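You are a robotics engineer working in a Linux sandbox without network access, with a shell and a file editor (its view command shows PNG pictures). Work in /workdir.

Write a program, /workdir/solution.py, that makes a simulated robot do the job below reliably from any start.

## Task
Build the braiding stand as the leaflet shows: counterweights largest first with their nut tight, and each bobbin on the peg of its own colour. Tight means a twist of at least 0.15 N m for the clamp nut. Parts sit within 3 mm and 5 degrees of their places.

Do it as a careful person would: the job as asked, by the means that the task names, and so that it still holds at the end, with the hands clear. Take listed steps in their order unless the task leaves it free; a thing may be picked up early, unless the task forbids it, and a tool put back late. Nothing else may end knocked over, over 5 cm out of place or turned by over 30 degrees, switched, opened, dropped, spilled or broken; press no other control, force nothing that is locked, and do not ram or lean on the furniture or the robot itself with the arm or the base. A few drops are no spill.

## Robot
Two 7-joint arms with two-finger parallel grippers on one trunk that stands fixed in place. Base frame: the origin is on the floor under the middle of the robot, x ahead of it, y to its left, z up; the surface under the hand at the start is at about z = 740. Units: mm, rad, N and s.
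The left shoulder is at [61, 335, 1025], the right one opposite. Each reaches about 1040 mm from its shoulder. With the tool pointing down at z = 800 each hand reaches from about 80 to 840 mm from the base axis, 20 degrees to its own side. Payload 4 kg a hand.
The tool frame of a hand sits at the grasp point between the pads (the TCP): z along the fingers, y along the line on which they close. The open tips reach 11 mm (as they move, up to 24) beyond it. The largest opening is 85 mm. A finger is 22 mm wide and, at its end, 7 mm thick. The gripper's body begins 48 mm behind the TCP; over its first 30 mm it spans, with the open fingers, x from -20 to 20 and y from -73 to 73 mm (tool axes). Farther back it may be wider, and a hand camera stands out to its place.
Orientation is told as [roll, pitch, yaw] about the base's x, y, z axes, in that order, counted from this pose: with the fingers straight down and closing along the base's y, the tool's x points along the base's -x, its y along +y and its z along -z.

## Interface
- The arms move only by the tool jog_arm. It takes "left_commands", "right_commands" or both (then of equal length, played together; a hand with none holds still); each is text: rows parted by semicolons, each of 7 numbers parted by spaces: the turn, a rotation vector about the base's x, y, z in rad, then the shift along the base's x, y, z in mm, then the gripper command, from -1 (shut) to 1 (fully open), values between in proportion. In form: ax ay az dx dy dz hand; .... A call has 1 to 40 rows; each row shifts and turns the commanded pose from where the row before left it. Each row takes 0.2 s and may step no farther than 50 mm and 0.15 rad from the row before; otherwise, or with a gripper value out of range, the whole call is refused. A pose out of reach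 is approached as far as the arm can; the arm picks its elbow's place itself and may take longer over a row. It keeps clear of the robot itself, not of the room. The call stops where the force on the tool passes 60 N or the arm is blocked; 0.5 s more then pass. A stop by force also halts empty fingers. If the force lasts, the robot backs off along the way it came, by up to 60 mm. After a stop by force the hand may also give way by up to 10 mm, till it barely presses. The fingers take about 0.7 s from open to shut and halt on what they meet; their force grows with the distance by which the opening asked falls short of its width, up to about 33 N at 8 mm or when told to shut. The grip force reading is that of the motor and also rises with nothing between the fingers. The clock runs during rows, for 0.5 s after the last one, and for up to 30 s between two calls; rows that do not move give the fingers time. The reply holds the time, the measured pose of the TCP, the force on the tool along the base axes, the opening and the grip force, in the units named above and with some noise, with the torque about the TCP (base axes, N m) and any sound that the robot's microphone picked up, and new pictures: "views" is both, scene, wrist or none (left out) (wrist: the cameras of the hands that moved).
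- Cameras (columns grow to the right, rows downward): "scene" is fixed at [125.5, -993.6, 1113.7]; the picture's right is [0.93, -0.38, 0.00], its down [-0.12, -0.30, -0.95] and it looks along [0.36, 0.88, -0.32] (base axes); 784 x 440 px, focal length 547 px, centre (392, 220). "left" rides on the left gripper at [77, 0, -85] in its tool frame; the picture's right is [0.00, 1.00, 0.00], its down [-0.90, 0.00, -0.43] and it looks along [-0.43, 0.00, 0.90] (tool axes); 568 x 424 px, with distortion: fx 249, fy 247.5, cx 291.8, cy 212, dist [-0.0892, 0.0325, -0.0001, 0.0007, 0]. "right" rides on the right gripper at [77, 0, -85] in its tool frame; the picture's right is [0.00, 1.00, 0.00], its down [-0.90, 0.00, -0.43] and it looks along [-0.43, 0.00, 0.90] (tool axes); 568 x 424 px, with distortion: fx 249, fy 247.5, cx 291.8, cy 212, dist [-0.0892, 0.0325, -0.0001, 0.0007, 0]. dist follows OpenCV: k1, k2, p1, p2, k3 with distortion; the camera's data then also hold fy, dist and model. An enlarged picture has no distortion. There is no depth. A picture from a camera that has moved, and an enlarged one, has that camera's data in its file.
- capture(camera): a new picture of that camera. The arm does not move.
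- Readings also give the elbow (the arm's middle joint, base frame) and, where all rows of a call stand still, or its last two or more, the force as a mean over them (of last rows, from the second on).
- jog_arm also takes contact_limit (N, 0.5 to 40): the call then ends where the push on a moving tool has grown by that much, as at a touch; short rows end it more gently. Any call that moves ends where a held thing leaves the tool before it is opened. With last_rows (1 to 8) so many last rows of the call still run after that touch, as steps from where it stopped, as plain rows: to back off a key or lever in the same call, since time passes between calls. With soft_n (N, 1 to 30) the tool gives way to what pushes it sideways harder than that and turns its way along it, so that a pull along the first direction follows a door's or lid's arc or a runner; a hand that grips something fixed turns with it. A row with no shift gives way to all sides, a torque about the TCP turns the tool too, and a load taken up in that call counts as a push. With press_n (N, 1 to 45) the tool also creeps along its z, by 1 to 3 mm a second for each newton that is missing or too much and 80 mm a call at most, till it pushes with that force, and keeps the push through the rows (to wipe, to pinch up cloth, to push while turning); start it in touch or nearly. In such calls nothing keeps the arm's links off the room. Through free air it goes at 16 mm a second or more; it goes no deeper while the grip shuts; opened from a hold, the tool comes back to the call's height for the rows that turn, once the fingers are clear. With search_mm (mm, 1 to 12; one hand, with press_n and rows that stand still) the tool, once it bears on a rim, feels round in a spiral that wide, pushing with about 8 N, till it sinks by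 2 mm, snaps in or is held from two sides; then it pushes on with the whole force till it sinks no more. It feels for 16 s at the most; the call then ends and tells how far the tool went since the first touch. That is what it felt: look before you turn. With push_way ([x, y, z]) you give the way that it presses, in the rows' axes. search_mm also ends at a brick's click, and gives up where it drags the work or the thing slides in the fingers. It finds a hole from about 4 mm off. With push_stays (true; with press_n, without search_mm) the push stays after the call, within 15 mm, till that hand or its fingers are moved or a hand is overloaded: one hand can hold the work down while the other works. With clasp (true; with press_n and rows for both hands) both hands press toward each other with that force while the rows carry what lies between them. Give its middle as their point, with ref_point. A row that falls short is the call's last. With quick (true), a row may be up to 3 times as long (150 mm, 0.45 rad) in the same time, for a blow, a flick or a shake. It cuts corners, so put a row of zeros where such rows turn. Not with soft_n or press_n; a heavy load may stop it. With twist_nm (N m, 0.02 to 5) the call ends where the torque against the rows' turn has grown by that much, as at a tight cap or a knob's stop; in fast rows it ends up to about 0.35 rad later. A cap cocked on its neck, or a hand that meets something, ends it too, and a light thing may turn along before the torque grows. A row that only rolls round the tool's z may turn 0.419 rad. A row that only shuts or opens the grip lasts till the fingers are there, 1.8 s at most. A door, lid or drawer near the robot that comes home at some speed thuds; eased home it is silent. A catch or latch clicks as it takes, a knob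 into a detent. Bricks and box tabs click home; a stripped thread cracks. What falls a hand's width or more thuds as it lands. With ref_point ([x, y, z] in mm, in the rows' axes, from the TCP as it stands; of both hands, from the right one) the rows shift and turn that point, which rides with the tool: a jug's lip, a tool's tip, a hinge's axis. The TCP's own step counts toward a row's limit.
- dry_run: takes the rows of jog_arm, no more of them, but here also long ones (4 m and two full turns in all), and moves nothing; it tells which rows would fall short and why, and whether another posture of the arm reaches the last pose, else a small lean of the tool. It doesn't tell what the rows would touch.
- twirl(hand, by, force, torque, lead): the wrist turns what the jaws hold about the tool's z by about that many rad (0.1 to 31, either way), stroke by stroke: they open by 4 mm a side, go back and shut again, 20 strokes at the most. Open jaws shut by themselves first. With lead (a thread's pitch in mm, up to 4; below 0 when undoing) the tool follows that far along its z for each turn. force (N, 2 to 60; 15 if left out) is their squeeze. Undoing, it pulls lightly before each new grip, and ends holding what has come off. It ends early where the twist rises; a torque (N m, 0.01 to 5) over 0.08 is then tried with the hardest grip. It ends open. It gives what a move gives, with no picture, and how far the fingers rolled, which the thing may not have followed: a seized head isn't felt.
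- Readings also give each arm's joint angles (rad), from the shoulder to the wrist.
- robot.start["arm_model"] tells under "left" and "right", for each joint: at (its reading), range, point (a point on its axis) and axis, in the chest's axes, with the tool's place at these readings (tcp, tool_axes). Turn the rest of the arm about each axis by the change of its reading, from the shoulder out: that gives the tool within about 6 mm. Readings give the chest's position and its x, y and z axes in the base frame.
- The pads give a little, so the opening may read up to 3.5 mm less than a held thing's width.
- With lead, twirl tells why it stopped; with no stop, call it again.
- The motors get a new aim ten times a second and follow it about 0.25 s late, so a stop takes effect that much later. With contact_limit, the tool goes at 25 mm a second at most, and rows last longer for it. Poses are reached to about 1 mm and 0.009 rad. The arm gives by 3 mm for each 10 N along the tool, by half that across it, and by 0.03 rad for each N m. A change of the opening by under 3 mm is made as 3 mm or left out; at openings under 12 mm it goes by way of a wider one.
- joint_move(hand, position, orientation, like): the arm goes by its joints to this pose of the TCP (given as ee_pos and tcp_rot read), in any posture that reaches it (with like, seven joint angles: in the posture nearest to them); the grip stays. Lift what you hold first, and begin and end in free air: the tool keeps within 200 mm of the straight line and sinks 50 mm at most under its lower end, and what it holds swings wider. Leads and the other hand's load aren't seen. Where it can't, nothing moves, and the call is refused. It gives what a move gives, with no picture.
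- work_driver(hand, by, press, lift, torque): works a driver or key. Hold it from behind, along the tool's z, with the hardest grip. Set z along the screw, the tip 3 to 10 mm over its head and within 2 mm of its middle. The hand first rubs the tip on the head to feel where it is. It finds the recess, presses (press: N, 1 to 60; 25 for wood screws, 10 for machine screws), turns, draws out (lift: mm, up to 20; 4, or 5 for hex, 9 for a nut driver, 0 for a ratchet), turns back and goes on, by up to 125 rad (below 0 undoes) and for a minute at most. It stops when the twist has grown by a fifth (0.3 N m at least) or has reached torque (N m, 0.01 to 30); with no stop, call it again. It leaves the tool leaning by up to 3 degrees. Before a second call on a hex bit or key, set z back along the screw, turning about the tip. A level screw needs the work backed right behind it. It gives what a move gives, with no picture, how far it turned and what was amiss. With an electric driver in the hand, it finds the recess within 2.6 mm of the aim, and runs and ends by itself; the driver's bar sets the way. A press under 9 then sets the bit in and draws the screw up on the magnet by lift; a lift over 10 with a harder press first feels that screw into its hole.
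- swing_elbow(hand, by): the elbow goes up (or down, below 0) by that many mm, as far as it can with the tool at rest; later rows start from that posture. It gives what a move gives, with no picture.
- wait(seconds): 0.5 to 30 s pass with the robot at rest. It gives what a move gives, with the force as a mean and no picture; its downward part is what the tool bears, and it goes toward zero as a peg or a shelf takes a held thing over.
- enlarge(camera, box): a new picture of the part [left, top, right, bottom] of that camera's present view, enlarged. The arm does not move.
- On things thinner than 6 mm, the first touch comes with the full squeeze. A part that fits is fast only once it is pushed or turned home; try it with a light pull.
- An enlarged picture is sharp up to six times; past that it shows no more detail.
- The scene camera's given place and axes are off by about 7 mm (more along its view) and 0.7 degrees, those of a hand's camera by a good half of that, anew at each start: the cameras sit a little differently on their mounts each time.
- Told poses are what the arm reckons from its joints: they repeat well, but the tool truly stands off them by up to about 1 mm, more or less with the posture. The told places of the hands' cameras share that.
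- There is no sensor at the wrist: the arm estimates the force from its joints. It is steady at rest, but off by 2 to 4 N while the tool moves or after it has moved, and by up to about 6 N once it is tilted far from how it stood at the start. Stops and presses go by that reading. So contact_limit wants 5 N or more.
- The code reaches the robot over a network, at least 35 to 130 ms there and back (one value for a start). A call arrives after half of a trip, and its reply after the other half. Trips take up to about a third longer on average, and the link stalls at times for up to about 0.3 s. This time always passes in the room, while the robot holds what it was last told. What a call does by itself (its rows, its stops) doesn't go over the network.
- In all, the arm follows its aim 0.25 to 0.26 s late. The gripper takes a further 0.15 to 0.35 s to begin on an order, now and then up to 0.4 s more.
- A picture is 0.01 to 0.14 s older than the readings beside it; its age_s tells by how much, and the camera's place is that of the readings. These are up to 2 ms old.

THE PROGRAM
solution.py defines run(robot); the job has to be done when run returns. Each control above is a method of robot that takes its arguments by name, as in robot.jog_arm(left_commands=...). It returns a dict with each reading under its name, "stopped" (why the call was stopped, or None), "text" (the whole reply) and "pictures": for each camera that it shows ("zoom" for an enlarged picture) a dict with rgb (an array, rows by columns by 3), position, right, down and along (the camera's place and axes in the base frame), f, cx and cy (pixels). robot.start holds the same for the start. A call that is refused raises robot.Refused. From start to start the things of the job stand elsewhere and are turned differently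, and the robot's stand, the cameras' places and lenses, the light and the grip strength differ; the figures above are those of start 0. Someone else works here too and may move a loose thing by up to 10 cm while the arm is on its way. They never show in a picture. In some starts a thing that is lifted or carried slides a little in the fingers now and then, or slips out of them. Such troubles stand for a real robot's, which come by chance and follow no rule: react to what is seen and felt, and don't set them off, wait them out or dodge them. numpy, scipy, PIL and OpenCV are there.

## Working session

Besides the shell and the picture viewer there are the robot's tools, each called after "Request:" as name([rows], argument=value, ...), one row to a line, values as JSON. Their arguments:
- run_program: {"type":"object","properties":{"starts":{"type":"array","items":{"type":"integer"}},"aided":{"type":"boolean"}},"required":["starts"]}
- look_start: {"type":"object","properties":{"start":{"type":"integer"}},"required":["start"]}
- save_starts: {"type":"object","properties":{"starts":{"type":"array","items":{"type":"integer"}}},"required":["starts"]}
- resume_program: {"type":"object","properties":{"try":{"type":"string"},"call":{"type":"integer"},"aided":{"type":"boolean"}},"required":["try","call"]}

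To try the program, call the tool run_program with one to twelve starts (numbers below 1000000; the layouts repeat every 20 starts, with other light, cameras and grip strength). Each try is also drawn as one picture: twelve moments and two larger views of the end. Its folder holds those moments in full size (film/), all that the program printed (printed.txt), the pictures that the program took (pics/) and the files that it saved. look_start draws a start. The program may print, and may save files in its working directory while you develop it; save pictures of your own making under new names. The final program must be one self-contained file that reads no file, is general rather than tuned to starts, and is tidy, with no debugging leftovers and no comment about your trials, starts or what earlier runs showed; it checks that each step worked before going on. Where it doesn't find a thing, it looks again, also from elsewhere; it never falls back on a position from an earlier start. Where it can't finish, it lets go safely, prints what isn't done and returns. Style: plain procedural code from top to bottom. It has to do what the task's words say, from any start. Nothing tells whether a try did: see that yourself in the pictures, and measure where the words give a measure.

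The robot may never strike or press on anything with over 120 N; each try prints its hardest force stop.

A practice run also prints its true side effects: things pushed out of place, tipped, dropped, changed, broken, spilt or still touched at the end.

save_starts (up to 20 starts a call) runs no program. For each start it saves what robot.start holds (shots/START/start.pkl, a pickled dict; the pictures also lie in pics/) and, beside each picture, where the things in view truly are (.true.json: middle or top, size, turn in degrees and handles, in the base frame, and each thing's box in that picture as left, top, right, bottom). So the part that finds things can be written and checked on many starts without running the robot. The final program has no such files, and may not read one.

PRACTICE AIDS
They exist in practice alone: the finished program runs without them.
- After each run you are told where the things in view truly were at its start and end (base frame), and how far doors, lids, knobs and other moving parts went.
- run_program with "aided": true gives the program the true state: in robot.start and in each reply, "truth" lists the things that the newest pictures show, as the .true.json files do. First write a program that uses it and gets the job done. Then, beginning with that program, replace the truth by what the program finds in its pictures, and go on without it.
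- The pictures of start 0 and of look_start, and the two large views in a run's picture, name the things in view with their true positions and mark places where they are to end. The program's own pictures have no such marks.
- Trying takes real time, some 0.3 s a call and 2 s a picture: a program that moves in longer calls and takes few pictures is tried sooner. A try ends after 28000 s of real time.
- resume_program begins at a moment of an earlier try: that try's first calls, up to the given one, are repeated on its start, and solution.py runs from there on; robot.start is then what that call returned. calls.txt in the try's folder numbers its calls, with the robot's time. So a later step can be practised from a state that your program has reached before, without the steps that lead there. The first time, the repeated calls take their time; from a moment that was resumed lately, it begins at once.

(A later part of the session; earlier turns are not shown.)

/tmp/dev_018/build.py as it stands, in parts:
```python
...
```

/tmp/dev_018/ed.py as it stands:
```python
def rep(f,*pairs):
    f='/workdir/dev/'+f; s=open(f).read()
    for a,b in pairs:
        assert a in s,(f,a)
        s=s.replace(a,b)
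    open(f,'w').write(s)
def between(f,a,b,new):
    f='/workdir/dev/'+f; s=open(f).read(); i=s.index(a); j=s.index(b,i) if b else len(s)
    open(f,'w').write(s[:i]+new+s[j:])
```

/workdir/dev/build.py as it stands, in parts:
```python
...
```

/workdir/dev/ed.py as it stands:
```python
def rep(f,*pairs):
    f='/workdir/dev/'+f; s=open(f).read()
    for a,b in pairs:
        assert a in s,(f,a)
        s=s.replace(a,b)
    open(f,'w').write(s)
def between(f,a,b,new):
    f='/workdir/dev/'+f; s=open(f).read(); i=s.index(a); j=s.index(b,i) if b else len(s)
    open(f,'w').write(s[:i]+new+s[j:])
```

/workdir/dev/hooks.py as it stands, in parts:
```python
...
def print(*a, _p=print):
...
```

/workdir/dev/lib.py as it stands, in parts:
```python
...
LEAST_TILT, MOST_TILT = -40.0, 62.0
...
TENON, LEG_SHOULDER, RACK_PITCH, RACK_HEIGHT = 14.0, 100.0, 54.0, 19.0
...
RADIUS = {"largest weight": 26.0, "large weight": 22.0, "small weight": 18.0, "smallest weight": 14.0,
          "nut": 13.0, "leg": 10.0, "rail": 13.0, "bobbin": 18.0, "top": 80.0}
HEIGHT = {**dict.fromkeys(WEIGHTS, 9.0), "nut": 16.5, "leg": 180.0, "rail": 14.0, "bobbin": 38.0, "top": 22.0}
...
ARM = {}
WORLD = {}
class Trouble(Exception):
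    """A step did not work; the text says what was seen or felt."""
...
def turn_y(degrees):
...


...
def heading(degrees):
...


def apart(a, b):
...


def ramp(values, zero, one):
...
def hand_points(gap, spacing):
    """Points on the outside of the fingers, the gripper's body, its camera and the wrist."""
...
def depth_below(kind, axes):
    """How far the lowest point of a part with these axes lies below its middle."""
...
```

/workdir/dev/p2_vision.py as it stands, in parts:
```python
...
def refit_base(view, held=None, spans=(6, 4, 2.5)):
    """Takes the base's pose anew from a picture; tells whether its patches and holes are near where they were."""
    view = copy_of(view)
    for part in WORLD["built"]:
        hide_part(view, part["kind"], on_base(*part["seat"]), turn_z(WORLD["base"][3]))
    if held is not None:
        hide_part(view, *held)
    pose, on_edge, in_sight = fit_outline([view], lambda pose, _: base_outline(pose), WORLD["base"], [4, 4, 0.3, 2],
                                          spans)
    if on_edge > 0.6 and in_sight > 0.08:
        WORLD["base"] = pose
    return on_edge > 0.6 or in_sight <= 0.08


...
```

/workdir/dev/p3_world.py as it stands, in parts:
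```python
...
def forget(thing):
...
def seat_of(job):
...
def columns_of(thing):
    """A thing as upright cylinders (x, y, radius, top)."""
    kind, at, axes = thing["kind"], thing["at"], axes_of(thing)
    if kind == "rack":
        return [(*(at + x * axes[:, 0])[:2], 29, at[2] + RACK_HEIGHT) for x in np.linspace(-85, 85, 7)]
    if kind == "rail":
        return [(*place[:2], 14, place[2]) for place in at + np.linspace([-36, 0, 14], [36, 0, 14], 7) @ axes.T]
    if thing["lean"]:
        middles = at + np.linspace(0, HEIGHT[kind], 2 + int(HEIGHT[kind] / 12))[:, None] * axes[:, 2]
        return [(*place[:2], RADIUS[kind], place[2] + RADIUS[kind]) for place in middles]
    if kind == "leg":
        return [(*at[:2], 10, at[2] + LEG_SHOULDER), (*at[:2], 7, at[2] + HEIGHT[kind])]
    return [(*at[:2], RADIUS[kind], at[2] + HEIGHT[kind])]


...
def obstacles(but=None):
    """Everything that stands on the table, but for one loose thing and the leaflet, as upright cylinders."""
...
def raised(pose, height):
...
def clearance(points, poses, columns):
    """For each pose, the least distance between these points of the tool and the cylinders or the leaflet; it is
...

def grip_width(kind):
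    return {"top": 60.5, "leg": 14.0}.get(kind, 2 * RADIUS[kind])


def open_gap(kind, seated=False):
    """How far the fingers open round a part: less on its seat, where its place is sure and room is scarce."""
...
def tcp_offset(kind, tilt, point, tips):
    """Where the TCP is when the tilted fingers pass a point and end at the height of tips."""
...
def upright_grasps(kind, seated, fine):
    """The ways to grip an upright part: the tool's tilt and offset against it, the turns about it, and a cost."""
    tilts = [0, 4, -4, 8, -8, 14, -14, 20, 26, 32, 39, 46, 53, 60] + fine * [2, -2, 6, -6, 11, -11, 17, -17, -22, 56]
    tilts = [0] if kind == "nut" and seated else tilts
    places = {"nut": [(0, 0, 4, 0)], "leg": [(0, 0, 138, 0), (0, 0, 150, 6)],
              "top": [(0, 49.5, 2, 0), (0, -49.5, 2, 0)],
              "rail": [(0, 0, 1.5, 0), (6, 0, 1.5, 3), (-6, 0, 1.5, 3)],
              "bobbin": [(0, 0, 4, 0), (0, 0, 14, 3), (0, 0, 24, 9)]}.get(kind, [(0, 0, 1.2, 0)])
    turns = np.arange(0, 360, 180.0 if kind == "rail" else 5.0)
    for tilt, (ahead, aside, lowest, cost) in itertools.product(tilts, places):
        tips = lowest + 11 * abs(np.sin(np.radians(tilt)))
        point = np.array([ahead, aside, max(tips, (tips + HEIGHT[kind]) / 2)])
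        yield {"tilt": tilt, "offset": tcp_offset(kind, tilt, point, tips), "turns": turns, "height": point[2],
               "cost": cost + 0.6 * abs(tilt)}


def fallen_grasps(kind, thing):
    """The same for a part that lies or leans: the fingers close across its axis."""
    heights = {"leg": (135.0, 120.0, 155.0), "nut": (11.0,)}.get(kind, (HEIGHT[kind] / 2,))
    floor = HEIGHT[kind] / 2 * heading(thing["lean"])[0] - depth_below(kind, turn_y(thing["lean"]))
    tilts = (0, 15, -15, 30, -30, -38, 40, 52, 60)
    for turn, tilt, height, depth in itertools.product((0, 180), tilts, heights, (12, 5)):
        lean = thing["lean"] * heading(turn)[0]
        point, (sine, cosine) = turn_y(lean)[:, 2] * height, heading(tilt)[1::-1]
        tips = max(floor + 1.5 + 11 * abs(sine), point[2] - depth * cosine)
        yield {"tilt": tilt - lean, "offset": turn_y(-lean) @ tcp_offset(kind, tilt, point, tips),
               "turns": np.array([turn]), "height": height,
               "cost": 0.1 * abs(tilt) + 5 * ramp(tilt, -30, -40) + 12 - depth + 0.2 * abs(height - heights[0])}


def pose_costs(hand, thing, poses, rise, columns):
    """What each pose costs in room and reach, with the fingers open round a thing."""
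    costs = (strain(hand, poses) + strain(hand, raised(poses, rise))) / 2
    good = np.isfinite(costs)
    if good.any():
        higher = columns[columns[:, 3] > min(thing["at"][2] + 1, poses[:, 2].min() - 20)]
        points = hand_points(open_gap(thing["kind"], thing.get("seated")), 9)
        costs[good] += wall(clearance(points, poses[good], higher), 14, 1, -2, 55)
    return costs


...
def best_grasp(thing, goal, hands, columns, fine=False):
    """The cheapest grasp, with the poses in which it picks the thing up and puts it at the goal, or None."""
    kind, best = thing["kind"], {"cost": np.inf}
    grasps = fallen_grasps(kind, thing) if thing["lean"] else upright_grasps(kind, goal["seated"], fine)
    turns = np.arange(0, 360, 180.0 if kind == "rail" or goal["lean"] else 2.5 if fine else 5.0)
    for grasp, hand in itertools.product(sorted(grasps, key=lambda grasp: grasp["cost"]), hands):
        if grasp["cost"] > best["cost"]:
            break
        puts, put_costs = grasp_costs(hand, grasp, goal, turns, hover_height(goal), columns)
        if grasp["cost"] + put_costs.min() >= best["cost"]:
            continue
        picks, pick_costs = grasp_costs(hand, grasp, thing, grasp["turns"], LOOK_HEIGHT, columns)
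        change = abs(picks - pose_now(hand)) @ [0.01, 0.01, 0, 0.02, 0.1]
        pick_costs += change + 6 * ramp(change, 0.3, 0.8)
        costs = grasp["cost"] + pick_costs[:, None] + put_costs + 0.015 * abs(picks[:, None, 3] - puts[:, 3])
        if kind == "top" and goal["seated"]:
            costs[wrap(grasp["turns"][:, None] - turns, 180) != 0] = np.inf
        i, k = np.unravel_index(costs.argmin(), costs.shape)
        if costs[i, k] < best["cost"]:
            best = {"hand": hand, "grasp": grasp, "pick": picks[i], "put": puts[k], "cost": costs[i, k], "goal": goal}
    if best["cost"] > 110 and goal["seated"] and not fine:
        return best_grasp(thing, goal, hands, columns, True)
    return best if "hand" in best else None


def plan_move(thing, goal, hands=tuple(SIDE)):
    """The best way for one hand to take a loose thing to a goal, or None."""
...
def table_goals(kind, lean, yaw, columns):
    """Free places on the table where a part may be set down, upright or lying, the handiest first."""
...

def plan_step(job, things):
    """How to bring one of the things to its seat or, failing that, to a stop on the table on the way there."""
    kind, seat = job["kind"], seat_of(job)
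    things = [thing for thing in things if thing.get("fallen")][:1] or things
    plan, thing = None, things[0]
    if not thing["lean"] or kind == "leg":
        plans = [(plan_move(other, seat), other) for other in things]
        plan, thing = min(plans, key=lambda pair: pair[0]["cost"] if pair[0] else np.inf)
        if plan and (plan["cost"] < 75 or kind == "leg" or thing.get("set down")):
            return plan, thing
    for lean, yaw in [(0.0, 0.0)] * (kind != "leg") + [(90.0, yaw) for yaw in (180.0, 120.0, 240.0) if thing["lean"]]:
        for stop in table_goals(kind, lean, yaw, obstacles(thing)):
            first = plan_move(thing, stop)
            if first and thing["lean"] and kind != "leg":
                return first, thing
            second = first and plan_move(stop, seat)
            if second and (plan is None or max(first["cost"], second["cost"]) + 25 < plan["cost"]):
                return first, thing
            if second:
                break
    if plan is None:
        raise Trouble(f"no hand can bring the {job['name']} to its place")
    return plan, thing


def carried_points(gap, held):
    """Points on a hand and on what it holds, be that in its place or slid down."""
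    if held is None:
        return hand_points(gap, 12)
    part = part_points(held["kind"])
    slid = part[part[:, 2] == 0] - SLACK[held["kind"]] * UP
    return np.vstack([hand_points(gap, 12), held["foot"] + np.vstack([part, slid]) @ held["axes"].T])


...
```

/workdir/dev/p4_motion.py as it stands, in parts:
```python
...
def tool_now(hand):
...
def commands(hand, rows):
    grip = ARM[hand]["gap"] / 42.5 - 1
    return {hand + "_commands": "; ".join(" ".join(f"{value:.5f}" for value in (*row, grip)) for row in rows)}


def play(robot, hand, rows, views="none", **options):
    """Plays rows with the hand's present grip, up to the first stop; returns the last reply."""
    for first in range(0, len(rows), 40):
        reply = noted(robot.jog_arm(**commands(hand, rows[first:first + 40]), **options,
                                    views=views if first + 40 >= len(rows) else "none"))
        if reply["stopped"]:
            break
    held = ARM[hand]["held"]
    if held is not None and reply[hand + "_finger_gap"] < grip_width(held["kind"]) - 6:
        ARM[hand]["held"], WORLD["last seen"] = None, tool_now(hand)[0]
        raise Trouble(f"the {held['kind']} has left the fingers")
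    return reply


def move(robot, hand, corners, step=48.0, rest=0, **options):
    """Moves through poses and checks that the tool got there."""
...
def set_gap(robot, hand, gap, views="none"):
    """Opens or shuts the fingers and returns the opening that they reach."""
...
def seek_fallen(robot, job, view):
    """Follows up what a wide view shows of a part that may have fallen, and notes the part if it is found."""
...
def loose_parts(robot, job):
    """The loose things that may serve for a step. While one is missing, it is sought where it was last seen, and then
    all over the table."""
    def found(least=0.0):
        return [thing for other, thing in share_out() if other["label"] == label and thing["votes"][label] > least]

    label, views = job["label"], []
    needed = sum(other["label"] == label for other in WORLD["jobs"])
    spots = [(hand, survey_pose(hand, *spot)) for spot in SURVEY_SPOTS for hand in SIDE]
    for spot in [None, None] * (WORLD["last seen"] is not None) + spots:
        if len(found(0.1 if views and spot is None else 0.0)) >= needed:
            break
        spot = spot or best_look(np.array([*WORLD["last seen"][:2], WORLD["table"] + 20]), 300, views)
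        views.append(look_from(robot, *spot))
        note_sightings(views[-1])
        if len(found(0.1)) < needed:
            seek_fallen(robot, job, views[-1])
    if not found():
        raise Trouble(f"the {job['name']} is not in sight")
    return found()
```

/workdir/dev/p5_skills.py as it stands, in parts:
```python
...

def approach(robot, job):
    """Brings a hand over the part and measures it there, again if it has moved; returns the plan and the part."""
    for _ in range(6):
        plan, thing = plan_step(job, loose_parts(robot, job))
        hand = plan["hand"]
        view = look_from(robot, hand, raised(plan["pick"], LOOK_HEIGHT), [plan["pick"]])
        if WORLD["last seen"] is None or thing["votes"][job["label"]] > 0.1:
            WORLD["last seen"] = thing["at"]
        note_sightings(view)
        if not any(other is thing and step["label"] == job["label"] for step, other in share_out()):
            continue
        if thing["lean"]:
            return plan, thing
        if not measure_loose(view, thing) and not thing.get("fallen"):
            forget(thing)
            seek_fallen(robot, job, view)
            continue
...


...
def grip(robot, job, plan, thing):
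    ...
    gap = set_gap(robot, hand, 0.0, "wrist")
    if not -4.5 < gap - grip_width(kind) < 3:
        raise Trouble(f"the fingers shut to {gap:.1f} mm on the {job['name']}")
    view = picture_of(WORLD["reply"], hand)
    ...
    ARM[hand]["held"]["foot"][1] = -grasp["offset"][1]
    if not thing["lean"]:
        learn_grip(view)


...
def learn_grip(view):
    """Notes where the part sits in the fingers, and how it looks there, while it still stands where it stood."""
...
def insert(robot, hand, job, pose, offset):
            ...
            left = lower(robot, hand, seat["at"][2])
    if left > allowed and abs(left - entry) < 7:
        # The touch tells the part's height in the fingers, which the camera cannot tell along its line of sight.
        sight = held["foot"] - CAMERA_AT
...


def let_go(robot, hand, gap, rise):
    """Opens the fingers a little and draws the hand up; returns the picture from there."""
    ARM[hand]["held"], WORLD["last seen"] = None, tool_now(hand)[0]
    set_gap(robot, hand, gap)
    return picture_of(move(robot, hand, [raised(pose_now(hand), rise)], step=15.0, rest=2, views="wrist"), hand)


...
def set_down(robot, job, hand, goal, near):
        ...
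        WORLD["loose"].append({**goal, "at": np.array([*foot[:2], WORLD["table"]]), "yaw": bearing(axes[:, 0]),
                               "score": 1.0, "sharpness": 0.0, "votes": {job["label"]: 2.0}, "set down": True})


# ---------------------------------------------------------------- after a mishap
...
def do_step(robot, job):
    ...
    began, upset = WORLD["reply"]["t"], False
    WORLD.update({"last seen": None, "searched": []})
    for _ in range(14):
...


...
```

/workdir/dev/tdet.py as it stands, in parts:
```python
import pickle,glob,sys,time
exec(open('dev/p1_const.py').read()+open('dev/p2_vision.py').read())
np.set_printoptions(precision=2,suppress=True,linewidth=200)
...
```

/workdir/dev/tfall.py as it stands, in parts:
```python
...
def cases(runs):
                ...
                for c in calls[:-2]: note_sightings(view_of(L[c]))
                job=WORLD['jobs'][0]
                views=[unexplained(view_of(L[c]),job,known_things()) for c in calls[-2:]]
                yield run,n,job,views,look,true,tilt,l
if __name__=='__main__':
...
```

View /tmp/a.png

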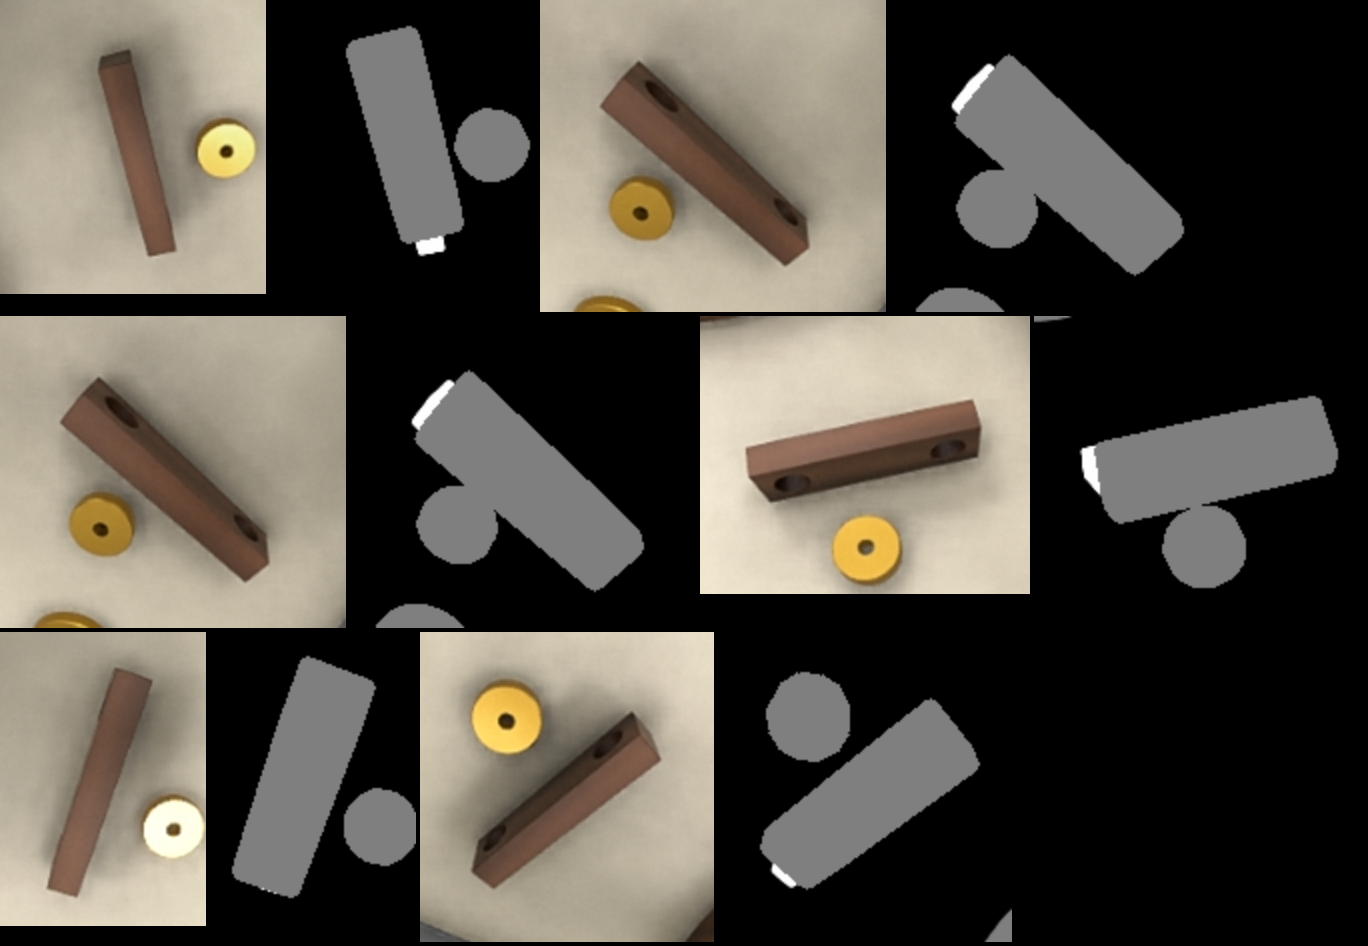

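```bash
cd /workdir; python3 - <<'E'
exec(open('/workdir/dev/ed.py').read())
rep('tfall.py',("                job=WORLD['jobs'][0]\n","                job=WORLD['jobs'][0]\n                WORLD['loose']=[t for t in WORLD['loose'] if not (t['kind']==job['kind'] and apart(t['at'],true)<20)]\n"))
E
python3 dev/tfall.py 021_start0
```

```text
_start0 64 leg old yaw 185 lean 99 score 0.96 | yaw 185 lean 99 (99) score 0.96 [-0.  -1.6 -1.7]  2s
_start0 129 leg old yaw 80 lean 82 score 0.92 | yaw 80 lean 82 (83) score 0.92 [ 0.3  1.1 -1.2]  1s
_start0 157 leg old yaw 81 lean 80 score 0.96 | yaw 81 lean 80 (83) score 0.96 [ 0.4 -0.2 -4.4]  1s
_start0 233 rail old yaw 168 lean 0 score 0.55 | yaw -18 lean 8 (90) score 0.81 [-8.8 -0.6 -7.4] EDGE 1s
_start0 236 rail old yaw 166 lean 0 score 0.37 | yaw -15 lean 0 (90) score 0.92 [-1.1 -0.5 -0.4] EDGE 1s
_start0 245 rail old yaw 166 lean 0 score 0.38 | yaw 164 lean 0 (90) score 0.85 [-0.6 -0.9 -3. ] EDGE 1s
_start0 248 rail old yaw -191 lean 0 score 0.45 | yaw -195 lean 0 (90) score 0.91 [ 1.  -0.8 -0.2] EDGE 1s
_start0 263 rail old yaw -195 lean 0 score 0.38 | yaw -15 lean 0 (90) score 0.93 [-2.1 -0.4 -1.5] EDGE 1s
_start0 266 rail old yaw -198 lean 0 score 0.44 | yaw -15 lean 0 (90) score 0.92 [-0.5 -0.3 -0.4] EDGE 1s
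_start0 278 rail old yaw -15 lean 0 score 0.36 | yaw 166 lean 0 (90) score 0.90 [ 3.1 -1.9 -2.9] EDGE 1s
_start0 281 rail old yaw -199 lean 0 score 0.43 | yaw -14 lean 0 (90) score 0.91 [-0.1 -0.4 -0.6] EDGE 1s
_start0 293 rail old yaw -15 lean 0 score 0.36 | yaw -194 lean 0 (90) score 0.91 [ 0.3 -1.1 -2.5] EDGE 1s
_start0 296 rail old yaw -198 lean 0 score 0.45 | yaw -15 lean 0 (90) score 0.92 [-0.1 -0.5 -0.4] EDGE 1s
```

```bash
cd /workdir; cat > /tmp/e.py <<'E'
exec(open('/workdir/dev/ed.py').read())
rep('p2_vision.py',('''    if on_edge > 0.6 and in_sight > 0.08:
        WORLD["base"] = pose
    return on_edge > 0.6 or in_sight <= 0.08''','''    if on_edge > 0.6 and in_sight > 0.08:
        WORLD["base"] = pose
    return on_edge > 0.6 or in_sight < 0.15'''))
rep('p3_world.py',
('''def grip_width(kind):
    return {"top": 60.5, "leg": 14.0}.get(kind, 2 * RADIUS[kind])
''','''def grip_width(kind, height=np.inf):
    """How wide a part is where it is gripped: the top by its ring, a leg by its thin end unless lower is asked."""
    return 60.5 if kind == "top" else 14.0 if kind == "leg" and height > LEG_SHOULDER else 2 * RADIUS[kind]
'''),
('''    tilts = [0] if kind == "nut" and seated else tilts
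''','''    tilts = [tilt for tilt in tilts if not seated or tilt == 0 or kind != "nut" and (kind != "leg" or tilt < 33)]
'''))
between('p3_world.py','def fallen_grasps','def pose_costs','''def fallen_grasps(kind, thing, seated):
    """The same for a part that lies or leans: the fingers close across its axis. A leg that goes straight to its seat
    is held by its thin end, and so that the camera does not look along it."""
    heights = {"leg": (135, 120, 155) + (not seated) * (85, 65, 45, 28), "nut": (11,)}.get(kind, (HEIGHT[kind] / 2,))
    floor = HEIGHT[kind] / 2 * heading(thing["lean"])[0] - depth_below(kind, turn_y(thing["lean"]))
    for turn, height, depth in itertools.product((0, 180), heights, (12, 5)):
        lean = thing["lean"] * heading(turn)[0]
        tilts = lean + np.array([61, 25, 15, 0, -20, -30, -38]) if seated else np.array([0, 15, -15, 30, -30, 45, 60])
        for tilt in tilts[(tilts > LEAST_TILT) & (tilts < MOST_TILT)]:
            point, (sine, cosine) = turn_y(lean)[:, 2] * height, heading(tilt)[1::-1]
            tips = max(floor + 1.5 + 11 * abs(sine), point[2] - depth * cosine)
            yield {"tilt": tilt - lean, "offset": turn_y(-lean) @ tcp_offset(kind, tilt, point, tips),
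                   "turns": np.array([turn]), "height": height,
                   "cost": 0.1 * abs(tilt) + 5 * ramp(tilt, -30, -40) + 12 - depth + 0.2 * abs(height - heights[0])}


''')
rep('p3_world.py',('grasps = fallen_grasps(kind, thing) if thing["lean"] else upright_grasps(kind, goal["seated"], fine)',
 'grasps = fallen_grasps(kind, thing, goal["seated"]) if thing["lean"] else upright_grasps(kind, goal["seated"], fine)'))
between('p3_world.py','def plan_step','def carried_points','''def plan_delivery(job, things):
    """How to bring one of the things to its seat or, where that is awkward, to a stop on the table on the way there."""
    kind, seat = job["kind"], seat_of(job)
    plan, thing = None, things[0]
    if not thing["lean"] or kind == "leg":
        plans = [(plan_move(other, seat), other) for other in things]
        plan, thing = min(plans, key=lambda pair: pair[0]["cost"] if pair[0] else np.inf)
        if plan and (plan["cost"] < 75 or kind == "leg" and thing["lean"] < 25 or thing.get("set down")):
            return plan, thing
    for lean, yaw in [(0.0, 0.0)] * (kind != "leg") + [(90.0, yaw) for yaw in (180.0, 120.0, 240.0) if thing["lean"]]:
        for stop in table_goals(kind, lean, yaw, obstacles(thing)):
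            first = plan_move(thing, stop)
            if first and thing["lean"] and kind != "leg":
                return first, thing
            second = first and plan_move(stop, seat)
            if second and (plan is None or max(first["cost"], second["cost"]) + 25 < plan["cost"]):
                return first, thing
            if second:
                break
    return plan, thing


def plan_step(job, things):
    """The plan for a step and the thing that it takes, a fallen one first."""
    groups = [[thing] for thing in things if thing.get("fallen")]
    for group in filter(None, groups + [[thing for thing in things if not thing.get("fallen")]]):
        plan, thing = plan_delivery(job, group)
        if plan:
            return plan, thing
    raise Trouble(f"no hand can bring the {job['name']} to its place")


''')
rep('p4_motion.py',('''    grip = ARM[hand]["gap"] / 42.5 - 1
''','''    grip = min(ARM[hand]["gap"] / 42.5 - 1, 1)
'''),
('''        ARM[hand]["held"], WORLD["last seen"] = None, tool_now(hand)[0]
        raise Trouble(f"the {held['kind']} has left the fingers")''','''        release(hand)
        raise Trouble(f"the {held['kind']} has left the fingers")'''),
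('''def play(robot, hand, rows, views="none", **options):''','''def release(hand):
    """Notes that the hand's part is out of the fingers, and not yet seen where it has come to rest."""
    ARM[hand]["held"] = None
    WORLD.update({"last seen": tool_now(hand)[0], "astray": True})


def play(robot, hand, rows, views="none", **options):'''),
('''        if len(found(0.1 if views and spot is None else 0.0)) >= needed:
            break
''','''        if len(found(0.1 if views and spot is None else 0.0)) >= needed and not WORLD["astray"]:
            break
'''),
('''        if len(found(0.1)) < needed:
            seek_fallen(robot, job, views[-1])
''','''        if len(found(0.1)) < needed or WORLD["astray"] and job["kind"] == "leg":
            seek_fallen(robot, job, views[-1])
        WORLD["astray"] = False
'''))
rep('p5_skills.py',
('''    ARM[hand]["held"], WORLD["last seen"] = None, tool_now(hand)[0]
    set_gap(robot, hand, gap)
''','''    release(hand)
    set_gap(robot, hand, gap)
'''),
('''"votes": {job["label"]: 2.0}, "set down": True})
''','''"votes": {job["label"]: 2.0}, "set down": True})
        WORLD["astray"] = False
'''),
('WORLD.update({"last seen": None, "searched": []})','WORLD.update({"last seen": None, "astray": False, "searched": []})'),
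('''def approach(robot, job):''','''def tip_over(robot, plan, thing):
    """Pushes a rail that stands on its edge over with one finger, toward the side with more room."""
    hand, pose = plan["hand"], raised(plan["pick"], 11)
    ARM[hand]["gap"] = open_gap("rail")
    ends = pose + np.outer([28, -28], [*heading(pose[3] + 90), 0, 0])
    end = ends[clearance(hand_points(open_gap("rail"), 9), ends, obstacles(thing)).argmax()]
    forget(thing)
    move(robot, hand, [raised(pose, 25)], step=25.0)
    move(robot, hand, [pose, end, raised(end, 20)], step=5.0, contact_limit=10)


def approach(robot, job):'''),
('''        if thing["lean"]:
            return plan, thing
        if not measure_loose''','''        if thing.get("on edge"):
            tip_over(robot, plan, thing)
            continue
        if thing["lean"]:
            return plan, thing
        if not measure_loose'''),
('''    if not -4.5 < gap - grip_width(kind) < 3:
''','''    excess = gap - grip_width(kind, grasp["height"])
    if not -4.5 < excess < 7:
'''),
('''    if not thing["lean"]:
        learn_grip(view)
''','''    if excess > 1.5 and plan["goal"]["seated"]:
        raise Trouble(f"the {job['name']} sits askew in the fingers, which have shut to {gap:.1f} mm")
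    if not thing["lean"]:
        learn_grip(view)
'''),
('''    if left > allowed and abs(left - entry) < 7:
''','''    if left < -5:
        raise Trouble(f"the {job['name']} meets nothing where its seat should be")
    if left > allowed and abs(left - entry) < 7:
'''))
E
python3 /tmp/e.py; python3 dev/build.py; grep -h "jog_arm" runs/020_start*/dev.txt | head -0; awk 'length>120' dev/p*.py; python3 - <<'E'
import glob,re
# normal excess per kind
import collections
d=collections.defaultdict(list)
for f in glob.glob('/workdir/runs/02[01]_start*/dev.txt')+glob.glob('/workdir/runs/019_start*/dev.txt'):
    step=None; L=open(f).read().split('\n')
    for i,l in enumerate(L):
        if '==== STEP' in l: step=l.split('STEP ')[1]; first=True
        if step and 'contact_limit\': 10' in l and first:
            for m in L[i+1:i+3]:
                g=re.search(r'gap (\S+)',m)
                if g: d[re.sub(r' \d|^\w+ (?=bobbin)','',step)].append(float(g[1])); break
            first=False
for k,v in d.items(): print(k,len(v),sorted(v)[:3],sorted(v)[len(v)//2],sorted(v)[-4:])
E
```

```text
built 2069 lines
largest weight 16 [50.3, 50.4, 50.4] 51.5 [51.6, 51.7, 51.9, 52.0]
large weight 19 [8.0, 42.4, 42.4] 43.5 [44.1, 44.2, 44.2, 44.2]
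small weight 19 [0.0, 0.0, 34.7] 35.1 [35.6, 35.7, 35.8, 36.0]
smallest weight 18 [26.9, 27.3, 27.3] 28.0 [28.1, 28.1, 28.2, 28.2]
nut 24 [0.0, 0.0, 0.0] 25.9 [26.0, 26.0, 26.0, 26.1]
leg 129 [13.4, 13.4, 13.4] 14.0 [20.0, 20.0, 28.2, 28.8]
rail 49 [25.8, 25.8, 25.8] 26.0 [26.1, 26.1, 28.8, 29.1]
bobbin 137 [34.8, 34.8, 34.8] 35.6 [36.1, 36.1, 36.1, 36.1]
top 15 [59.2, 59.6, 59.6] 60.4 [60.8, 60.8, 60.9, 75.1]
```

```bash
cd /workdir; grep -H "PRINT" runs/019_start*/dev.txt runs/020_start*/dev.txt | sed 's/runs\///; s/\/dev.txt//' | cut -c1-170
```

```text
019_start41:[395 t1052] PRINT The braiding stand is built.
019_start42:[50 t135] PRINT large weight: the large weight has left the fingers
019_start42:[77 t178] PRINT large weight: the fingers shut to 8.0 mm on the large weight
019_start42:[155 t326] PRINT nut: the nut is not tight on the weights: it is 2.8 mm above them, and the stop was: the grip shut on nothing
019_start42:[187 t386] PRINT nut: the fingers shut to 0.0 mm on the nut
019_start42:[210 t424] PRINT nut: the fingers shut to 0.0 mm on the nut
019_start42:[244 t486] PRINT nut: the fingers shut to 0.0 mm on the nut
019_start42:[267 t526] PRINT nut: the fingers shut to 0.0 mm on the nut
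019_start42:[298 t578] PRINT nut: no hand can bring the nut to its place
019_start42:[303 t588] PRINT nut: no hand can bring the nut to its place
019_start42:[308 t597] PRINT nut: no hand can bring the nut to its place
019_start42:[313 t606] PRINT nut: no hand can bring the nut to its place
019_start42:[318 t614] PRINT nut: no hand can bring the nut to its place
019_start42:[323 t624] PRINT nut: no hand can bring the nut to its place
019_start42:[328 t632] PRINT nut: no hand can bring the nut to its place
019_start42:[333 t641] PRINT nut: no hand can bring the nut to its place
019_start42:[338 t651] PRINT nut: no hand can bring the nut to its place
019_start42:[340 t658] PRINT Not done: nut, leg 1, leg 2, leg 3, leg 4, rail 1, rail 2, purple bobbin, yellow bobbin, teal bobbin, red bobbin, orange bobbin, blue bobbin,
019_start43:[154 t515] PRINT leg 2: the leg has left the fingers
019_start43:[377 t984] PRINT pink bobbin: the bobbin has left the fingers
019_start43:[492 t1183] PRINT The braiding stand is built.
019_start47:[84 t209] PRINT smallest weight: the smallest weight has left the fingers
019_start47:[330 t890] PRINT orange bobbin: the bobbin has left the fingers
019_start47:[451 t1139] PRINT The braiding stand is built.
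019_start50:[259 t766] PRINT teal bobbin: the right hand has no room to put the teal bobbin down
019_start50:[286 t816] PRINT teal bobbin: the right hand has no room to put the teal bobbin down
019_start50:[305 t849] PRINT teal bobbin: the right hand has no room to put the teal bobbin down
019_start50:[331 t905] PRINT teal bobbin: the right hand has no room to put the teal bobbin down
019_start50:[350 t937] PRINT teal bobbin: the right hand has no room to put the teal bobbin down
019_start50:[376 t987] PRINT teal bobbin: the right hand has no room to put the teal bobbin down
019_start50:[401 t1036] PRINT teal bobbin: the right hand has no room to put the teal bobbin down
019_start50:[420 t1070] PRINT teal bobbin: the right hand has no room to put the teal bobbin down
019_start50:[452 t1130] PRINT teal bobbin: the right hand has no room to put the teal bobbin down
019_start50:[477 t1174] PRINT teal bobbin: the right hand has no room to put the teal bobbin down
019_start50:[498 t1209] PRINT teal bobbin: the right hand has no room to put the teal bobbin down
019_start50:[534 t1270] PRINT red bobbin: the right arm has no free way to [502. 296. 834.]
019_start50:[648 t1510] PRINT The braiding stand is built.
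019_start51:[114 t252] PRINT nut: the fingers shut to 0.0 mm on the nut
019_start51:[290 t801] PRINT teal bobbin: the bobbin has left the fingers
019_start51:[319 t852] PRINT teal bobbin: the left arm stopped 17 mm short: None
019_start51:[328 t874] PRINT teal bobbin: the left arm stopped 19 mm short: None
019_start51:[337 t896] PRINT teal bobbin: the left arm stopped 16 mm short: None
019_start51:[346 t917] PRINT teal bobbin: the left arm stopped 15 mm short: None
019_start51:[355 t939] PRINT teal bobbin: the left arm stopped 16 mm short: None
019_start51:[364 t961] PRINT teal bobbin: the left arm stopped 14 mm short: None
019_start51:[373 t982] PRINT teal bobbin: the left arm stopped 12 mm short: None
019_start51:[382 t1004] PRINT teal bobbin: the left arm stopped 15 mm short: None
019_start51:[391 t1025] PRINT teal bobbin: the left arm stopped 16 mm short: None
019_start51:[400 t1047] PRINT teal bobbin: the left arm stopped 20 mm short: None
019_start51:[409 t1069] PRINT teal bobbin: the left arm stopped 17 mm short: None
019_start51:[418 t1090] PRINT teal bobbin: the left arm stopped 17 mm short: None
019_start51:[427 t1112] PRINT teal bobbin: the left arm stopped 12 mm short: None
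019_start51:[432 t1121] PRINT Not done: teal bobbin, red bobbin, orange bobbin, blue bobbin, pink bobbin, green bobbin, top
019_start52:[390 t1030] PRINT The braiding stand is built.
019_start56:[238 t697] PRINT purple bobbin: no hand can bring the purple bobbin to its place
019_start56:[262 t778] PRINT yellow bobbin: the left arm has no free way to [388. 318. 833.]
019_start56:[264 t786] PRINT yellow bobbin: the left arm has no free way to [637. -34. 892.]
019_start56:[405 t1078] PRINT The braiding stand is built.
020_start42:[92 t223] PRINT smallest weight: the smallest weight has left the fingers
020_start42:[240 t683] PRINT rail 2: the rail has left the fingers
020_start42:[308 t806] PRINT teal bobbin: the left arm has no free way to [ 490.  500. 1085.]
020_start42:[412 t1068] PRINT green bobbin: the bobbin has left the fingers
020_start42:[455 t1150] PRINT The braiding stand is built.
020_start44:[400 t1070] PRINT top: the left arm stopped 15 mm short: stopped in row 8 (left hand): the force on the tool changed by as much as was asked; the commanded po
020_start44:[428 t1113] PRINT The braiding stand is built.
020_start45:[389 t1047] PRINT The braiding stand is built.
020_start51:[72 t184] PRINT small weight: the small weight has left the fingers
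020_start51:[86 t206] PRINT small weight: the fingers shut to 0.0 mm on the small weight
020_start51:[426 t1155] PRINT The braiding stand is built.
020_start54:[65 t178] PRINT small weight: the fingers shut to 0.0 mm on the small weight
020_start54:[391 t1052] PRINT The braiding stand is built.
020_start55:[96 t222] PRINT nut: the fingers shut to 0.0 mm on the nut
020_start55:[120 t429] PRINT nut: the nut is not tight on the weights: it is 4.8 mm above them, and the stop was: the twist at the wrist rose to the torque asked for
020_start55:[132 t455] PRINT nut: the nut is not tight on the weights: it is 6.1 mm above them, and the stop was: the twist at the wrist rose to the torque asked for
020_start55:[146 t480] PRINT nut: the nut is not tight on the weights: it is 5.9 mm above them, and the stop was: the twist at the wrist rose to the torque asked for
020_start55:[424 t1096] PRINT The braiding stand is built.
020_start57:[46 t142] PRINT large weight: the large weight has left the fingers
020_start57:[250 t700] PRINT purple bobbin: the bobbin has left the fingers
020_start57:[330 t884] PRINT red bobbin: the red bobbin does not show on its seat
020_start57:[426 t1087] PRINT The braiding stand is built.
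020_start58:[389 t1062] PRINT The braiding stand is built.
```

```bash
cd /workdir; (echo '_SEED=1; _DROP={"leg":0.7,"rail":0.9}; _KINDS=("leg","rail")'; cat dev/x_drop.py) > /tmp/x.py; python3 dev/build.py extra /tmp/x.py; cp -r dev /tmp/dev_022
```

```text
built 2069 lines
```

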